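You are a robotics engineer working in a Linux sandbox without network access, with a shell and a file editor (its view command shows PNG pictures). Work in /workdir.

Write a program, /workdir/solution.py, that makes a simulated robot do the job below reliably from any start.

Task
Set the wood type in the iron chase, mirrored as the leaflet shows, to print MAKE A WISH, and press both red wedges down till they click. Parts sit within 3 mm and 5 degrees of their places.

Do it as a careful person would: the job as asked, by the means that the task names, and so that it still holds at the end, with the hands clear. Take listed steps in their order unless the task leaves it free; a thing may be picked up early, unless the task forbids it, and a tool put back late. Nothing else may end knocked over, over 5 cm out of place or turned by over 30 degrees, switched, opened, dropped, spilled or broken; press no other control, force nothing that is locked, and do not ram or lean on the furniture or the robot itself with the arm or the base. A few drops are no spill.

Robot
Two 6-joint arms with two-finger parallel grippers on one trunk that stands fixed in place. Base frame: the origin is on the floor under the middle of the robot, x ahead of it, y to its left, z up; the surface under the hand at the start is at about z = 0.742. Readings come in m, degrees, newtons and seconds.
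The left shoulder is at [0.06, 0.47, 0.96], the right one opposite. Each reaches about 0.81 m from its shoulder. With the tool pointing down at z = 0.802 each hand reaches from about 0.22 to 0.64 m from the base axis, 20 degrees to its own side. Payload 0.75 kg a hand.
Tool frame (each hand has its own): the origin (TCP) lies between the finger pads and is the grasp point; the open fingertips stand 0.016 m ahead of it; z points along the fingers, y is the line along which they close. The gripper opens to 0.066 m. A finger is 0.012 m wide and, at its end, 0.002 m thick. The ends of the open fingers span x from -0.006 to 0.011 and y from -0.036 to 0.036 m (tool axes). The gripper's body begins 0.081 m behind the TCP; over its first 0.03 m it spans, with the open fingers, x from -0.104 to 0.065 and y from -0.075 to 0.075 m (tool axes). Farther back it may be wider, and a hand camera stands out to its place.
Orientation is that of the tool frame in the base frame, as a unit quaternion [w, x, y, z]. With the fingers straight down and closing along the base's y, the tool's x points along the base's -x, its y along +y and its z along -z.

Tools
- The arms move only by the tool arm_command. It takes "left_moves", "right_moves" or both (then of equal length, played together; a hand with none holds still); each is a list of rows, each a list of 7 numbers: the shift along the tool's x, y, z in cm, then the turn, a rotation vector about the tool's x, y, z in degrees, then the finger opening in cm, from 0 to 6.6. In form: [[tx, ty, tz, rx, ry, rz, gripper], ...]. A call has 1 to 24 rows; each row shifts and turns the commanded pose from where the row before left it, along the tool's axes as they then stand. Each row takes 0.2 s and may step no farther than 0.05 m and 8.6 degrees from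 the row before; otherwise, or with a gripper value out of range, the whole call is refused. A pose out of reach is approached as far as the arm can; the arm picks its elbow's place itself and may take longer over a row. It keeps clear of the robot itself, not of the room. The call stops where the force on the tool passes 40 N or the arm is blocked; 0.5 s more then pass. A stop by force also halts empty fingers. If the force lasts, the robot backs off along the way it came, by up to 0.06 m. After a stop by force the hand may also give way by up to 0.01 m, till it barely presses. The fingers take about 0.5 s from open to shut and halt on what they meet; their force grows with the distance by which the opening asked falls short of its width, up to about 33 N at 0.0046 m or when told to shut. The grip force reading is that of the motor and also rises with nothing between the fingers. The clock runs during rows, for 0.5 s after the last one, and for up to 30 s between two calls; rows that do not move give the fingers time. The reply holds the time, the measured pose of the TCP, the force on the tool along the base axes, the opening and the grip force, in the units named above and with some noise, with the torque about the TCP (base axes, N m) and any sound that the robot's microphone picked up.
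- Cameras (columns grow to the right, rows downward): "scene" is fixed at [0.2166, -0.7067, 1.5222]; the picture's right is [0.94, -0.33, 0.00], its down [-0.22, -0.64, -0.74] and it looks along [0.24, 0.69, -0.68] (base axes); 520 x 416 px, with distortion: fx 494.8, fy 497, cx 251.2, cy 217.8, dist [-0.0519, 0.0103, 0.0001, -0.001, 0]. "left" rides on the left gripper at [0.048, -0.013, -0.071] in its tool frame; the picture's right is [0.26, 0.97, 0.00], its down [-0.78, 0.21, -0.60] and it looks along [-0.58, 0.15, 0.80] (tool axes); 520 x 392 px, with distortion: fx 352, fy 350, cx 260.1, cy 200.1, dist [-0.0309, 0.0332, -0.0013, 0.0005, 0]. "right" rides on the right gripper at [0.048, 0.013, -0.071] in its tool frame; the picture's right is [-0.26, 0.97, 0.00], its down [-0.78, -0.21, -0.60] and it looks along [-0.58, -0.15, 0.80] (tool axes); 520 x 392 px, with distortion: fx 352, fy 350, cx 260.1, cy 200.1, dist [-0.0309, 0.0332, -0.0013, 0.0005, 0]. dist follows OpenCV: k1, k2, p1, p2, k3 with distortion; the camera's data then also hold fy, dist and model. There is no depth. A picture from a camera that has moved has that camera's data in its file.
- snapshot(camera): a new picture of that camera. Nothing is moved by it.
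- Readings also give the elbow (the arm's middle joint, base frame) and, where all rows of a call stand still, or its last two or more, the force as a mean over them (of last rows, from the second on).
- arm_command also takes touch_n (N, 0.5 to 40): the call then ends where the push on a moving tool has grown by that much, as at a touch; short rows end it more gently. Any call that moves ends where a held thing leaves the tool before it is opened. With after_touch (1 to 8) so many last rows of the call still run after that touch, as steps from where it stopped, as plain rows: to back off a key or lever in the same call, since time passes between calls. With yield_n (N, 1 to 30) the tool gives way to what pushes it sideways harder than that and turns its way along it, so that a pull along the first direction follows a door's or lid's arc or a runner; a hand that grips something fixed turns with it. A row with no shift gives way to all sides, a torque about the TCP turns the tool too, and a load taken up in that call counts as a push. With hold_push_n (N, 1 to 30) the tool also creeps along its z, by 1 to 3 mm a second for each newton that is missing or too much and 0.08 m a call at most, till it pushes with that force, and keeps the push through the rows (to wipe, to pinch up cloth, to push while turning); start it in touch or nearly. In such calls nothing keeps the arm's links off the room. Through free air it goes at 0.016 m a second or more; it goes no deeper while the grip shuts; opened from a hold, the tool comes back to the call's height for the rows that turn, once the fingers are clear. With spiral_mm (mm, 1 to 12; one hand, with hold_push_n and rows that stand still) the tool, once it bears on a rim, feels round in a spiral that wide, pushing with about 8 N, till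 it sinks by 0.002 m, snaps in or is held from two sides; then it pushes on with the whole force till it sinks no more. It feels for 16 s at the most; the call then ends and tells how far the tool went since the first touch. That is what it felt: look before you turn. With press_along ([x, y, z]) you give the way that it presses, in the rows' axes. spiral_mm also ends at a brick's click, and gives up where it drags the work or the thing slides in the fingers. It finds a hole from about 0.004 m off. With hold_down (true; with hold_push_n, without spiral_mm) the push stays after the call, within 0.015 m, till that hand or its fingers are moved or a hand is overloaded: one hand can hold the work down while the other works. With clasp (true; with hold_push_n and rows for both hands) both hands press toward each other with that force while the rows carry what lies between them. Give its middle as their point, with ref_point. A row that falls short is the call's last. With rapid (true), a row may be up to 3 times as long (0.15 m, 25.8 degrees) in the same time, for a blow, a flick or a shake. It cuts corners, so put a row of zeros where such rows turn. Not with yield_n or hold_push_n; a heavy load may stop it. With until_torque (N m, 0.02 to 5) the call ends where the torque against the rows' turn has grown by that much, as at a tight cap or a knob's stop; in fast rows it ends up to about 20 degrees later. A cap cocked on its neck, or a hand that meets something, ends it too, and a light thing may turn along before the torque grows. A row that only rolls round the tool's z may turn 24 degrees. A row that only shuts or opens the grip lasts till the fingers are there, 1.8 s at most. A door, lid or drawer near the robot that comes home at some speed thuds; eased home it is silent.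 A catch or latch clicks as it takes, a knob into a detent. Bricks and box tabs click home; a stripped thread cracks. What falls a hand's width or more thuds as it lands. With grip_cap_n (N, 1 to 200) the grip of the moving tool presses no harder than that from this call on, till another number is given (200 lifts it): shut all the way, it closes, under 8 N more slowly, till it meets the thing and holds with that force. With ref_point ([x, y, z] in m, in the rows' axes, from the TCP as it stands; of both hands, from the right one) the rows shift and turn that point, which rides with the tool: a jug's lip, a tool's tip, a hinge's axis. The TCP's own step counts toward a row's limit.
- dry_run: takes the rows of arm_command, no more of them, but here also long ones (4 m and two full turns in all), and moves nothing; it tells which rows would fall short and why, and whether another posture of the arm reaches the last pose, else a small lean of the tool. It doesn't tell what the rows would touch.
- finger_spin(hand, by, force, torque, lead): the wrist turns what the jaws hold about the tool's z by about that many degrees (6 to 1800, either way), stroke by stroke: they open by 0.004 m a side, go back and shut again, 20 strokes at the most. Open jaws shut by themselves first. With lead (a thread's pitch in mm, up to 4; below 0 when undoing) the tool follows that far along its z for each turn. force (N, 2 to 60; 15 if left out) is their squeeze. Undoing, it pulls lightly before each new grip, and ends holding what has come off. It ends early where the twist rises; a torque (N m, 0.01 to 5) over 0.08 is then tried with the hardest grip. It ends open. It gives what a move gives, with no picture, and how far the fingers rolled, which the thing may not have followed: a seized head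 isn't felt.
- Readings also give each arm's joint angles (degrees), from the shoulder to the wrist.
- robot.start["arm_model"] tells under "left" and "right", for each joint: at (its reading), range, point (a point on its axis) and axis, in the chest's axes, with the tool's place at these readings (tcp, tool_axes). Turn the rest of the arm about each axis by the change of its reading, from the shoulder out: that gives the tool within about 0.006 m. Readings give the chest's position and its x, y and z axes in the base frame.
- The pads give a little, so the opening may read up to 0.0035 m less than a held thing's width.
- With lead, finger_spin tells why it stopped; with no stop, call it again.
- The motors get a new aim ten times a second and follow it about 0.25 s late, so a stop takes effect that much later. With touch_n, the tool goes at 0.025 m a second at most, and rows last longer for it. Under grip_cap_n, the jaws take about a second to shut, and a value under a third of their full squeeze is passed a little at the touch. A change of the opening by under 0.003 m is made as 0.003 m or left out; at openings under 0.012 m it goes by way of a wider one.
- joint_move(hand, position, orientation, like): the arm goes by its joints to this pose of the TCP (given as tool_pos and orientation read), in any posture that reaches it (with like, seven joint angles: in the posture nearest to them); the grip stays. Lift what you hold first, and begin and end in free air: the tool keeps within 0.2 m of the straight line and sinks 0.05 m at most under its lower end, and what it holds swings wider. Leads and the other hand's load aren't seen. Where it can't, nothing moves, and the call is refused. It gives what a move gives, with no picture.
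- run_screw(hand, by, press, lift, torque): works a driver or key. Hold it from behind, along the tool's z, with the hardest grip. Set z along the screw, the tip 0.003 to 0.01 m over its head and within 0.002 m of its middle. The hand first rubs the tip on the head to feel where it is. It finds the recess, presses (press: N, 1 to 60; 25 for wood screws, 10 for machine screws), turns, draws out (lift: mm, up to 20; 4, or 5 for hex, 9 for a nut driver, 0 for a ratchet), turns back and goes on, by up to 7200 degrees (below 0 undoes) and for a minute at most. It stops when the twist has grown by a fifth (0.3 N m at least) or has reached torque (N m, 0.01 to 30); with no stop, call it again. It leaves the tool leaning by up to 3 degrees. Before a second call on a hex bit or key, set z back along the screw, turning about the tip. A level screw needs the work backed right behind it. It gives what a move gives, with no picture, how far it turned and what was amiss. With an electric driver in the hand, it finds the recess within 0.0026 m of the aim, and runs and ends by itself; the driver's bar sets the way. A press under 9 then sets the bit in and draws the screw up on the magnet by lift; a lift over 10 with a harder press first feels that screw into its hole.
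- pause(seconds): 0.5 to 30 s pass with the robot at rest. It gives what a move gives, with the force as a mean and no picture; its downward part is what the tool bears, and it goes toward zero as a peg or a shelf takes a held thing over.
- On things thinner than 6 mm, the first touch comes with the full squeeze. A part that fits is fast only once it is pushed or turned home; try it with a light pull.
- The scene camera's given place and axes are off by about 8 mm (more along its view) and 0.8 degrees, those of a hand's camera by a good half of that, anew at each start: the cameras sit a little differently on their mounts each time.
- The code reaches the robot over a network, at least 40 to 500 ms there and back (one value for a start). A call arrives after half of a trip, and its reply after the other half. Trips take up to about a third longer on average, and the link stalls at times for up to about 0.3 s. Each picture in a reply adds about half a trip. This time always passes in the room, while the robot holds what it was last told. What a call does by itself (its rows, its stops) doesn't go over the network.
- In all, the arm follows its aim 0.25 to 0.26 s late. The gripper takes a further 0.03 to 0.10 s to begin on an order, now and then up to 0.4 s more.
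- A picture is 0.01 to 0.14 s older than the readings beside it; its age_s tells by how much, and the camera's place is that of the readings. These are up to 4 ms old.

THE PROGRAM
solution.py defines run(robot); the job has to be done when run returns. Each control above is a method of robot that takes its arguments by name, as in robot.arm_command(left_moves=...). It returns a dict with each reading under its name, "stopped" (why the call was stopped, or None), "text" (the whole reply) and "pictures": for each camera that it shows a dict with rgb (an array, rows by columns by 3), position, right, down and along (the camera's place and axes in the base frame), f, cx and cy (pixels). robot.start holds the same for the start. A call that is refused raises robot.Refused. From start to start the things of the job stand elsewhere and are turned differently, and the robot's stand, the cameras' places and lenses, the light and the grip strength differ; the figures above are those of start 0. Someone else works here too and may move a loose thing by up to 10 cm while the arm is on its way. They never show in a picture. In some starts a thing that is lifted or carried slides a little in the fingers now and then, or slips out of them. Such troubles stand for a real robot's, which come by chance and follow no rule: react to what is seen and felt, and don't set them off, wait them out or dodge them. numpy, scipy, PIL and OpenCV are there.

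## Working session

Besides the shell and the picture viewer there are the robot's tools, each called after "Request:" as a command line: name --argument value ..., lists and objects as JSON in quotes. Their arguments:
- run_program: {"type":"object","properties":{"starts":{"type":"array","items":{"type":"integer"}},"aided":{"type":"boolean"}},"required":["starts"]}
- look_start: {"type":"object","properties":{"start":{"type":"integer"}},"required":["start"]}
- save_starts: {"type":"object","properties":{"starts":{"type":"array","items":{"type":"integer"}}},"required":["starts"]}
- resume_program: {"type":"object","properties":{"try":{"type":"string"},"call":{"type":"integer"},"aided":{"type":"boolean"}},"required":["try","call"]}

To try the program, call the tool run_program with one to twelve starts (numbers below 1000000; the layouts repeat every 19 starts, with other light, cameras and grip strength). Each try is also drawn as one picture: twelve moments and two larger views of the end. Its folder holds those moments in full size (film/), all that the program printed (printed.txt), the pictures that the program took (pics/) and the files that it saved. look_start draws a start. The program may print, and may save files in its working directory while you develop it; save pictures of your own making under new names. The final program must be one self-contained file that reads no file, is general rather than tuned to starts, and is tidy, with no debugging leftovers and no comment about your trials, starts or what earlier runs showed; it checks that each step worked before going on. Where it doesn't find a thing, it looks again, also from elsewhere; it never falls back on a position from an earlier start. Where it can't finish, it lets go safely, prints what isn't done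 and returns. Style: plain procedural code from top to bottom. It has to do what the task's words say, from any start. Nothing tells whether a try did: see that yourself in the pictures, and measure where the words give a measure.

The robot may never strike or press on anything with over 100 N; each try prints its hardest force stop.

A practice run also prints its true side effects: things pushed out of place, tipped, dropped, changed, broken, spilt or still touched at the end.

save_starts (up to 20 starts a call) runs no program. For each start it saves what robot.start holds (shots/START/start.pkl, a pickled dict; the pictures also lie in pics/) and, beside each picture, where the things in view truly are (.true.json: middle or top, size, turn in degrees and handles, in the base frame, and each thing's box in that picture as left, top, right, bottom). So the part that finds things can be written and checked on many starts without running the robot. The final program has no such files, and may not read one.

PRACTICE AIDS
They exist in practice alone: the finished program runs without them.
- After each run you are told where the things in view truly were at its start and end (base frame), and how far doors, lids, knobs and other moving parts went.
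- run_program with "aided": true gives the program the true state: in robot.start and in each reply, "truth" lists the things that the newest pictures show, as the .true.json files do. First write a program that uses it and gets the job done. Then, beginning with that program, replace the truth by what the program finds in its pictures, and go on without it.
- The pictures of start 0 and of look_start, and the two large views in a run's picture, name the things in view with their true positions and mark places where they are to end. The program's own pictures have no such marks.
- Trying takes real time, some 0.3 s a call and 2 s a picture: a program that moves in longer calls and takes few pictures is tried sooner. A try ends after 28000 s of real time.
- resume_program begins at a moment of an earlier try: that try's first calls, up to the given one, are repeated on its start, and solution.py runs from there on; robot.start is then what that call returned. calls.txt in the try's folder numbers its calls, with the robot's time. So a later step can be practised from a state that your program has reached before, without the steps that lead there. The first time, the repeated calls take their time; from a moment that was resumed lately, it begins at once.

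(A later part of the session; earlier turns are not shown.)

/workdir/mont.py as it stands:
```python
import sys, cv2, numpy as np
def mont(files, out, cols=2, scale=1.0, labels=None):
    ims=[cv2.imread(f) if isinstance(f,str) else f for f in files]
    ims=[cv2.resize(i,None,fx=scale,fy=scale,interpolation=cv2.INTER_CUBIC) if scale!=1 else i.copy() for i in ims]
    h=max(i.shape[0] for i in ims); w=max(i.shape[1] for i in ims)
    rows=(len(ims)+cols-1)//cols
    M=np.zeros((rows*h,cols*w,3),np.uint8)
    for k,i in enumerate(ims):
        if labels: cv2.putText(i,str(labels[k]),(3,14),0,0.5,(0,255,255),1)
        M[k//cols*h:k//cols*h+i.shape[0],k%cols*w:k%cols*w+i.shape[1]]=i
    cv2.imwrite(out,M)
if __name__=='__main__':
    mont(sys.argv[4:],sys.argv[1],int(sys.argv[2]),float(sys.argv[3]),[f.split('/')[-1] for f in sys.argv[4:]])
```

View /workdir/v/a.png

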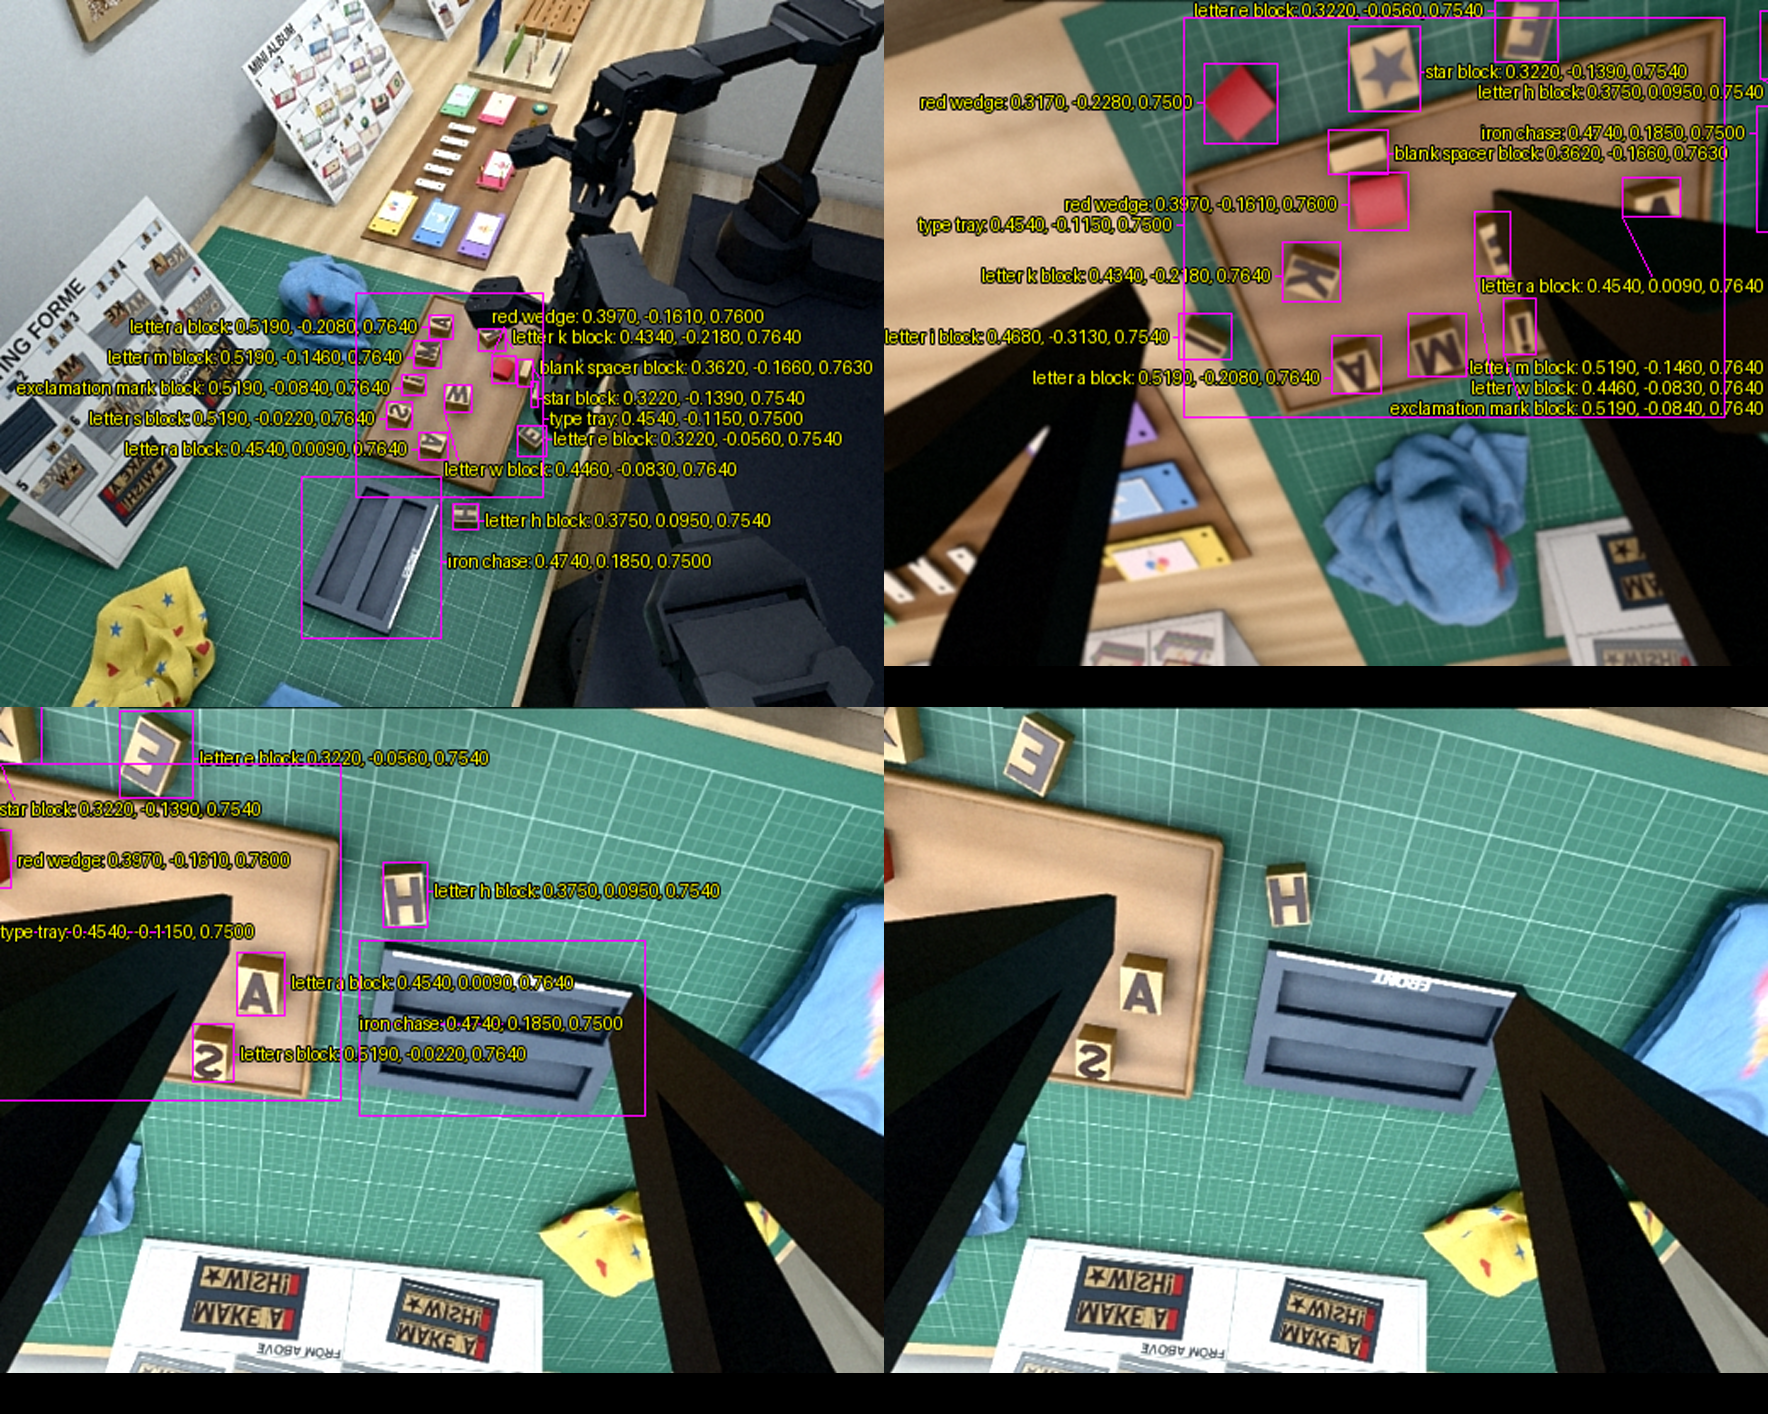

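```bash
cd /workdir; cat > solution.py <<'E'
import numpy as np, pickle, time
from scipy.spatial.transform import Rotation as Rot
LOG=[]
def qR(q): return Rot.from_quat([q[1],q[2],q[3],q[0]]).as_matrix()
DOWN=np.diag([-1.,1,-1])
def ori(yaw,pitch=0):
    return Rot.from_euler('z',yaw,degrees=True).as_matrix()@DOWN@Rot.from_euler('y',pitch,degrees=True).as_matrix()
def run(robot):
    s=robot.start
    cmd={h:[np.array(s[h+'_tool_pos']),qR(s[h+'_orientation']),6.6] for h in('left','right')}
    def go(h,p,R,g=None,step=0.03,**kw):
        p0,R0,g0=cmd[h]; p=np.array(p,float); g=g0 if g is None else g
        rv=Rot.from_matrix(R0.T@R).as_rotvec()
        n=max(1,int(np.ceil(np.linalg.norm(p-p0)/step)),int(np.ceil(np.degrees(np.linalg.norm(rv))/8)))
        rows=[];Rc=R0
        for i in range(n):
            rows.append([*(Rc.T@(p-p0)/n*100),*np.degrees(rv/n),g]); Rc=Rc@Rot.from_rotvec(rv/n).as_matrix()
        for i in range(0,n,24):
            t=time.time()
            r=robot.arm_command(**{h+'_moves':[[float(x) for x in w] for w in rows[i:i+24]]},**kw)
        cmd[h]=[p,R,g]
        e=np.array(r[h+'_tool_pos'])-p
        print(h,'cmd',p.round(4),'err mm',(e*1000).round(1),'rot',np.degrees(Rot.from_matrix(qR(r[h+'_orientation'])@R.T).as_rotvec()).round(2),r['stopped'],list(r['pictures']),r[h+'_joint angles'],r[h+'_force'],'t',r['t'],round(time.time()-t,2))
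        LOG.append(r)
        return r
    def snap(c):
        r=robot.snapshot(camera=c); LOG.append(r); return r
    r=go('left',[0.45,0.2,0.98],ori(0,0)); print(r['text'])
    r=snap('left'); print(r['text'], r.keys())
    go('left',[0.52,0.2,0.95],ori(0,-25)); snap('left')
    go('left',[0.60,0.22,0.92],ori(0,-25)); snap('left')
    go('left',[0.60,0.12,0.92],ori(0,-25)); snap('left')
    go('left',[0.47,0.185,0.86],ori(0,0)); snap('left')
    go('left',[0.47,0.185,0.81],ori(0,0)); snap('left')
    go('left',[0.47,0.185,0.81],ori(90,0)); snap('left')
    go('left',[0.47,0.185,0.81],ori(90,20)); snap('left'); snap('scene')
    go('left',[0.47,0.24,0.79],ori(90,20)); snap('left')
    go('left',[0.47,0.24,0.79],ori(90,20),g=3.4); snap('left')
    go('left',[0.47,0.24,0.79],ori(90,20),g=0); snap('left'); snap('scene')
    go('left',[0.47,0.24,0.85],ori(0,0),g=6.6)
    go('left',[0.47,0.185,0.81],ori(-90,0)); snap('left')
    go('left',[0.40,0.3,0.95],ori(0,0))
    go('right',[0.33,-0.106,0.85],ori(0,0)); snap('right')
    go('right',[0.33,-0.106,0.79],ori(0,0)); snap('right')
    go('right',[0.33,-0.106,0.80],ori(70,0)); snap('right')
    go('right',[0.32,-0.106,0.80],ori(-20,-20)); snap('right'); snap('scene')
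    go('right',[0.40,-0.2,0.88],ori(0,0)); snap('right')
    go('right',[0.49,-0.31,0.80],ori(0,0)); snap('right')
    go('right',[0.49,-0.31,0.80],ori(90,0)); snap('right')
    go('right',[0.49,-0.31,0.80],ori(-90,0)); snap('right')
    pickle.dump(LOG,open('log.pkl','wb'))
E
```

```text
(no output)
```

Request:
run_program --starts '[0]' --aided true

```text
start 0: the program ran to its end; ended at 50 s after 45 calls; force stops 0; side effects: none; picture: runs/003_start0/film.png
truly, at the start (base frame, m): letter m block middle [0.508, -0.158, 0.764], turned -17.0 degrees; letter a block middle [0.454, 0.009, 0.764], turned 91.0 degrees; letter k block middle [0.379, -0.254, 0.764], turned -69.0 degrees; letter e block middle [0.403, -0.122, 0.764], turned -15.0 degrees; blank spacer block middle [0.46, -0.306, 0.753], turned 98.0 degrees; letter a block middle [0.519, -0.208, 0.764], turned -85.0 degrees; star block middle [0.321, -0.051, 0.754], turned 21.0 degrees; letter w block middle [0.454, -0.115, 0.764], turned -95.0 degrees; letter i block middle [0.297, -0.271, 0.754], turned -146.0 degrees; letter s block middle [0.519, -0.022, 0.764], turned -91.0 degrees; letter h block middle [0.389, 0.009, 0.764], turned -90.0 degrees; exclamation mark block middle [0.519, -0.084, 0.764], turned 92.0 degrees; red wedge middle [0.324, -0.106, 0.75], turned 74.0 degrees; red wedge middle [0.503, -0.315, 0.75], turned -90.0 degrees; iron chase middle [0.474, 0.185, 0.75], turned -90.0 degrees; type tray middle [0.454, -0.115, 0.75], turned -90.0 degrees
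truly, at the end (base frame, m): letter m block middle [0.508, -0.158, 0.764], turned -17.0 degrees; letter a block middle [0.454, 0.009, 0.764], turned 91.0 degrees; letter k block middle [0.379, -0.254, 0.764], turned -69.0 degrees; letter e block middle [0.403, -0.122, 0.764], turned -15.0 degrees; blank spacer block middle [0.46, -0.306, 0.753], turned 98.0 degrees; letter a block middle [0.519, -0.208, 0.764], turned -85.0 degrees; letter i block middle [0.297, -0.271, 0.754], turned -146.0 degrees; letter s block middle [0.519, -0.022, 0.764], turned -91.0 degrees; letter h block middle [0.389, 0.009, 0.764], turned -90.0 degrees; red wedge middle [0.503, -0.315, 0.75], turned -90.0 degrees; purple album page middle [0.524, -0.455, 0.756], turned -90.0 degrees; type tray middle [0.454, -0.115, 0.75], turned -90.0 degrees; blue album page middle [0.612, -0.455, 0.756], turned -90.0 degrees; iron chase middle [0.474, 0.185, 0.75], turned -90.0 degrees; folded blue t-shirt middle [0.419, 0.47, 0.773], turned -89.0 degrees; blue t-shirt middle [0.717, -0.186, 0.774], its own corners (two of the hem, then the upper outer ends) [[0.638, -0.19, 0.743], [0.71, -0.182, 0.743], [0.766, -0.284, 0.743], [0.662, -0.109, 0.743]], the middle of its top edge [0.801, -0.208, 0.747], 20% lying open
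2 0.58
left cmd [0.47  0.185 0.81 ] err mm [ 0.8 -1.6  2.3] rot [-0.24 -0.08 -0.4 ] None [] [34.9, 39.3, 0.0, 79.1, 0.1, 61.4, 124.3] [-0.1, 0.0, 1.7] t 12.4 1.57
left cmd [0.47  0.185 0.81 ] err mm [-0.6  0.6 -8.6] rot [ 0.54  0.85 -0.31] None [] [27.9, 36.1, 0.0, 90.2, 24.1, 47.7, 102.2] [9.6, -5.1, -5.3] t 13.9 0.67
left cmd [0.47 0.24 0.79] err mm [-0.8 -0.5 -7.1] rot [ 0.13  0.97 -0.09] None [] [21.5, 34.9, 0.0, 97.2, 27.5, 44.6, 92.3] [10.7, -4.7, -5.3] t 15.3 0.59
left cmd [0.47 0.24 0.79] err mm [-1.5 -0.3 -7.1] rot [ 0.13  0.81 -0.06] None [] [21.5, 34.8, 0.0, 97.4, 27.5, 44.5, 92.3] [7.4, -3.0, -5.7] t 16.6 0.56
left cmd [0.47 0.24 0.79] err mm [-1.5 -0.2 -6.9] rot [ 0.13  0.81 -0.06] None [] [21.5, 34.8, 0.0, 97.4, 27.5, 44.4, 92.3] [8.5, -2.0, -4.7] t 17.8 0.58
left cmd [0.47 0.24 0.85] err mm [ -2.6   1.3 -10.4] rot [0.46 1.49 0.8 ] None [] [29.1, 31.9, 0.0, 86.8, 0.5, 62.8, 29.7] [5.2, -2.3, -5.5] t 21.2 1.68
left cmd [0.47  0.185 0.81 ] err mm [0.1 0.2 2.6] rot [-0.08  0.08  0.65] None [] [34.7, 39.1, 0.0, 79.3, 0.1, 61.6, -54.7] [-8.6, 6.6, 1.5] t 24.3 1.63
left cmd [0.4  0.3  0.95] err mm [ 1.8 -3.7 -2.8] rot [-0.23  0.11 -0.57] None [] [26.8, 8.1, 0.0, 101.7, 0.3, 70.3, 26.1] [8.1, -4.6, -0.7] t 27.5 1.68
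right cmd [ 0.33  -0.106  0.85 ] err mm [0.3 3.  6.8] rot [ 0.46 -0.11  0.  ] None [] [53.5, 27.3, 0.0, 91.2, 0.2, 61.1, 53.3] [0.7, 0.9, 3.4] t 29.8 1.25
right cmd [ 0.33  -0.106  0.79 ] err mm [1.2 3.2 6.2] rot [ 0.46 -0.11  0.  ] None [] [53.5, 33.6, 0.0, 93.5, 0.3, 52.4, 53.2] [1.6, 2.1, 3.2] t 31.0 0.6
right cmd [ 0.33  -0.106  0.8  ] err mm [-1.5  0.1 -4.9] rot [-0.23  0.54 -0.36] None [] [53.5, 33.6, 0.0, 93.7, 0.3, 53.1, -16.4] [3.5, 4.6, -4.4] t 33.6 1.31
right cmd [ 0.32  -0.106  0.8  ] err mm [-0.1 -0.9  2.1] rot [ 0.08  0.11 -0.22] None [] [63.1, 31.2, 0.0, 99.5, -26.1, 49.9, 100.3] [-3.4, -8.2, 1.8] t 36.9 1.64
right cmd [ 0.4  -0.2   0.88] err mm [ -3.   -1.9 -10.8] rot [-0.46  0.92 -0.23] None [] [38.4, 22.8, 0.0, 95.9, 0.2, 62.3, 38.5] [0.2, 1.4, -5.6] t 38.9 0.89
right cmd [ 0.49 -0.31  0.8 ] err mm [-5.1  1.6  1.2] rot [ 0.34  0.57 -0.23] None [] [20.6, 33.2, 0.0, 93.1, 0.8, 54.2, 20.3] [-7.8, -3.0, 2.4] t 41.0 1.01
right cmd [ 0.49 -0.31  0.8 ] err mm [-2.9  3.1 -0.7] rot [0.65 0.65 0.  ] None [] [20.6, 33.8, 0.0, 92.4, 0.9, 54.1, -70.0] [1.7, -0.4, 1.6] t 44.2 1.72
right cmd [ 0.49 -0.31  0.8 ] err mm [-1.6  3.7 -0.7] rot [0.65 0.32 0.16] None [] [20.6, 33.8, 0.0, 92.4, 1.0, 53.9, 109.7] [-3.5, -1.2, 0.6] t 49.6 2.81
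```

```bash
cd /workdir; ls runs/003_start0 runs/003_start0/pics runs/003_start0/film; head -60 runs/003_start0/printed.txt | cut -c1-400; head -8 runs/003_start0/calls.txt | cut -c1-300
```

```text
runs/003_start0:
calls.txt
film
film.png
log.pkl
pics
printed.txt
solution.py

runs/003_start0/film:
00_0s.png
01_6s.png
02_12s.png
03_14s.png
04_18s.png
05_24s.png
06_30s.png
07_37s.png
08_37s.png
09_44s.png
10_50s.png
11_50s.png

runs/003_start0/pics:
000_left.json
000_left.png
000_right.json
000_right.png
000_scene.json
000_scene.png
002_left.json
002_left.png
004_left.json
004_left.png
006_left.json
006_left.png
009_left.json
009_left.png
011_left.json
011_left.png
013_left.json
013_left.png
016_left.json
016_left.png
018_left.json
018_left.png
019_scene.json
019_scene.png
021_left.json
021_left.png
023_left.json
023_left.png
025_left.json
025_left.png
026_scene.json
026_scene.png
030_left.json
030_left.png
034_right.json
034_right.png
036_right.json
036_right.png
038_right.json
038_right.png
041_right.json
041_right.png
042_scene.json
042_scene.png
044_right.json
044_right.png
046_right.json
046_right.png
049_right.json
049_right.png
052_right.json
052_right.png
left cmd [0.45 0.2  0.98] err mm [-0.9  1.2  0.9] rot [-0.34 -0.23  0.23] None [] [34.6, 23.4, 0.0, 72.6, 0.1, 83.8, 34.7] [-8.8, 6.3, -2.6] t 1.2 0.64
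t: 1.2
left_tool_pos: [0.4491, 0.2012, 0.9809]
left_orientation: [0.002, -0.002, 1.0, -0.003]
left_force: [-8.8, 6.3, -2.6]
left_ft_torque: [-0.12, -0.2, 0.02]
left_gripper_width: 0.066
left_gripper_force: 0.1
left_joint angles: [34.6, 23.4, 0.0, 72.6, 0.1, 83.8, 34.7]
left_elbow: [0.2029, 0.371, 1.212]
right_tool_pos: [0.2633, -0.1178, 1.0769]
right_orientation: [-0.004, -0.002, 1.0, -0.007]
right_force: [-0.6, -1.0, -1.5]
right_ft_torque: [0.14, -0.19, -0.03]
right_gripper_width: 0.066
right_gripper_force: 0.0
right_joint angles: [60.0, 10.2, 0.0, 73.7, 0.1, 97.1, 59.7]
right_elbow: [0.1159, -0.373, 1.2451]
left joints allow a turn about the tool's z of: [210.0, -140.0]
chest position: [-0.0001, 0.0002, 0.9599]
chest axes: [[1.0, 0.0, 0.0], [0.0, 1.0, 0.0], [0.0, 0.0, 1.0]]
taken dict_keys(['stopped', 'text', 'taken', 'truth', 'pictures'])
left cmd [0.52 0.2  0.95] err mm [1.1 0.6 0.2] rot [-0.32  0.18  0.4 ] None [] [35.5, 23.5, 0.0, 81.9, -17.1, 55.2, 43.3] [3.7, -2.7, 2.2] t 2.8 0.78
left cmd [0.6  0.22 0.92] err mm [-2.2  1.2  1.2] rot [-0.19  0.18  0.31] None [] [28.7, 36.2, 0.0, 66.3, -13.9, 56.4, 34.6] [-11.4, 6.4, -2.5] t 4.3 0.7
left cmd [0.6  0.12 0.92] err mm [-1.8 -1.6  0.4] rot [-0.04  0.4  -0.36] None [] [37.6, 52.7, 0.0, 35.9, -15.3, 72.0, 39.6] [-15.2, 10.9, -1.8] t 5.9 0.79
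left cmd [0.47  0.185 0.86 ] err mm [-0.7 -2.1 -8.7] rot [0.69 0.57 0.11] None [] [35.1, 36.4, 0.0, 76.1, -0.2, 68.4, 35.2] [12.0, -8.7, -3.2] t 8.0 0.97
left cmd [0.47  0.185 0.81 ] err mm [ 1.3 -3.4  6.6] rot [-0.34 -0.46  0.11] None [] [35.1, 38.9, 0.0, 78.8, -0.1, 61.7, 35.2] [-0.2, -0.6, 4.4] t 9.2 0.58
left cmd [0.47  0.185 0.81 ] err mm [ 0.8 -1.6  2.3] rot [-0.24 -0.08 -0.4 ] None [] [34.9, 39.3, 0.0, 79.1, 0.1, 61.4, 124.3] [-0.1, 0.0, 1.7] t 12.4 1.57
left cmd [0.47  0.185 0.81 ] err mm [-0.6  0.6 -8.6] rot [ 0.54  0.85 -0.31] None [] [27.9, 36.1, 0.0, 90.2, 24.1, 47.7, 102.2] [9.6, -5.1, -5.3] t 13.9 0.67
left cmd [0.47 0.24 0.79] err mm [-0.8 -0.5 -7.1] rot [ 0.13  0.97 -0.09] None [] [21.5, 34.9, 0.0, 97.2, 27.5, 44.6, 92.3] [10.7, -4.7, -5.3] t 15.3 0.59
left cmd [0.47 0.24 0.79] err mm [-1.5 -0.3 -7.1] rot [ 0.13  0.81 -0.06] None [] [21.5, 34.8, 0.0, 97.4, 27.5, 44.5, 92.3] [7.4, -3.0, -5.7] t 16.6 0.56
left cmd [0.47 0.24 0.79] err mm [-1.5 -0.2 -6.9] rot [ 0.13  0.81 -0.06] None [] [21.5, 34.8, 0.0, 97.4, 27.5, 44.4, 92.3] [8.5, -2.0, -4.7] t 17.8 0.58
left cmd [0.47 0.24 0.85] err mm [ -2.6   1.3 -10.4] rot [0.46 1.49 0.8 ] None [] [29.1, 31.9, 0.0, 86.8, 0.5, 62.8, 29.7] [5.2, -2.3, -5.5] t 21.2 1.68
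left cmd [0.47  0.185 0.81 ] err mm [0.1 0.2 2.6] rot [-0.08  0.08  0.65] None [] [34.7, 39.1, 0.0, 79.3, 0.1, 61.6, -54.7] [-8.6, 6.6, 1.5] t 24.3 1.63
left cmd [0.4  0.3  0.95] err mm [ 1.8 -3.7 -2.8] rot [-0.23  0.11 -0.57] None [] [26.8, 8.1, 0.0, 101.7, 0.3, 70.3, 26.1] [8.1, -4.6, -0.7] t 27.5 1.68
right cmd [ 0.33  -0.106  0.85 ] err mm [0.3 3.  6.8] rot [ 0.46 -0.11  0.  ] None [] [53.5, 27.3, 0.0, 91.2, 0.2, 61.1, 53.3] [0.7, 0.9, 3.4] t 29.8 1.25
right cmd [ 0.33  -0.106  0.79 ] err mm [1.2 3.2 6.2] rot [ 0.46 -0.11  0.  ] None [] [53.5, 33.6, 0.0, 93.5, 0.3, 52.4, 53.2] [1.6, 2.1, 3.2] t 31.0 0.6
right cmd [ 0.33  -0.106  0.8  ] err mm [-1.5  0.1 -4.9] rot [-0.23  0.54 -0.36] None [] [53.5, 33.6, 0.0, 93.7, 0.3, 53.1, -16.4] [3.5, 4.6, -4.4] t 33.6 1.31
right cmd [ 0.32  -0.106  0.8  ] err mm [-0.1 -0.9  2.1] rot [ 0.08  0.11 -0.22] None [] [63.1, 31.2, 0.0, 99.5, -26.1, 49.9, 100.3] [-3.4, -8.2, 1.8] t 36.9 1.64
right cmd [ 0.4  -0.2   0.88] err mm [ -3.   -1.9 -10.8] rot [-0.46  0.92 -0.23] None [] [38.4, 22.8, 0.0, 95.9, 0.2, 62.3, 38.5] [0.2, 1.4, -5.6] t 38.9 0.89
right cmd [ 0.49 -0.31  0.8 ] err mm [-5.1  1.6  1.2] rot [ 0.34  0.57 -0.23] None [] [20.6, 33.2, 0.0, 93.1, 0.8, 54.2, 20.3] [-7.8, -3.0, 2.4] t 41.0 1.01
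right cmd [ 0.49 -0.31  0.8 ] err mm [-2.9  3.1 -0.7] rot [0.65 0.65 0.  ] None [] [20.6, 33.8, 0.0, 92.4, 0.9, 54.1, -70.0] [1.7, -0.4, 1.6] t 44.2 1.72
right cmd [ 0.49 -0.31  0.8 ] err mm [-1.6  3.7 -0.7] rot [0.65 0.32 0.16] None [] [20.6, 33.8, 0.0, 92.4, 1.0, 53.9, 109.7] [-3.5, -1.2, 0.6] t 49.6 2.81
1 1.2 s arm_command
2 1.3 s snapshot
3 2.8 s arm_command
4 3.0 s snapshot
5 4.3 s arm_command
6 4.4 s snapshot
7 5.9 s arm_command
8 6.0 s snapshot
```

View /workdir/runs/003_start0/film.png

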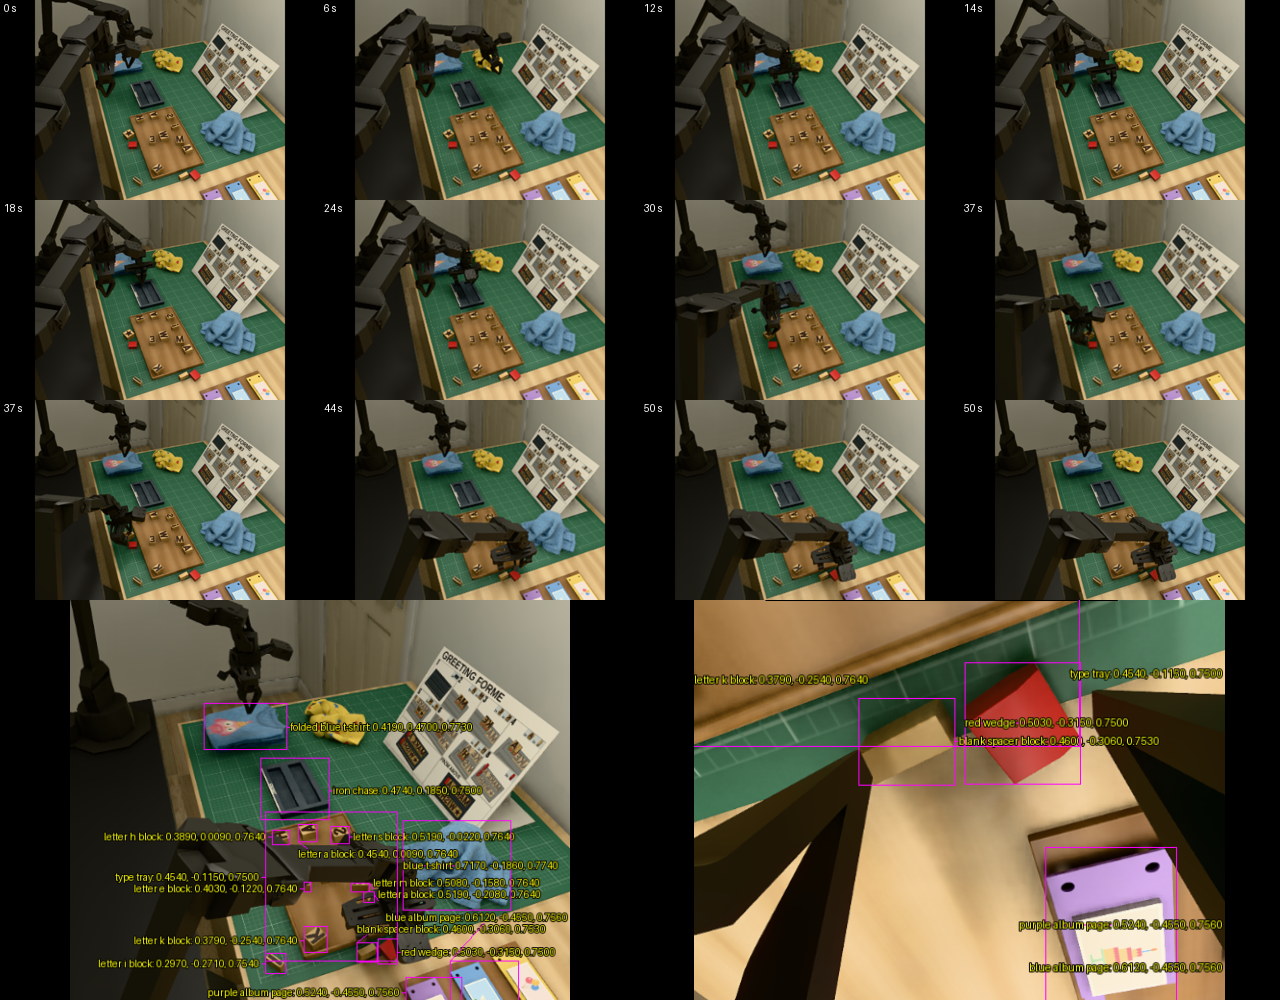

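```bash
cd /workdir; P=runs/003_start0/pics; python3 mont.py v/a.png 2 1.8 $P/006_left.png $P/009_left.png $P/011_left.png $P/013_left.png;  python3 mont.py v/b.png 3 1.2 $P/016_left.png $P/018_left.png $P/021_left.png $P/023_left.png $P/025_left.png $P/030_left.png; python3 mont.py v/c.png 3 1.2 $P/034_right.png $P/036_right.png $P/038_right.png $P/041_right.png $P/044_right.png $P/046_right.png $P/049_right.png $P/052_right.png $P/042_scene.png
```

```text
(no output)
```

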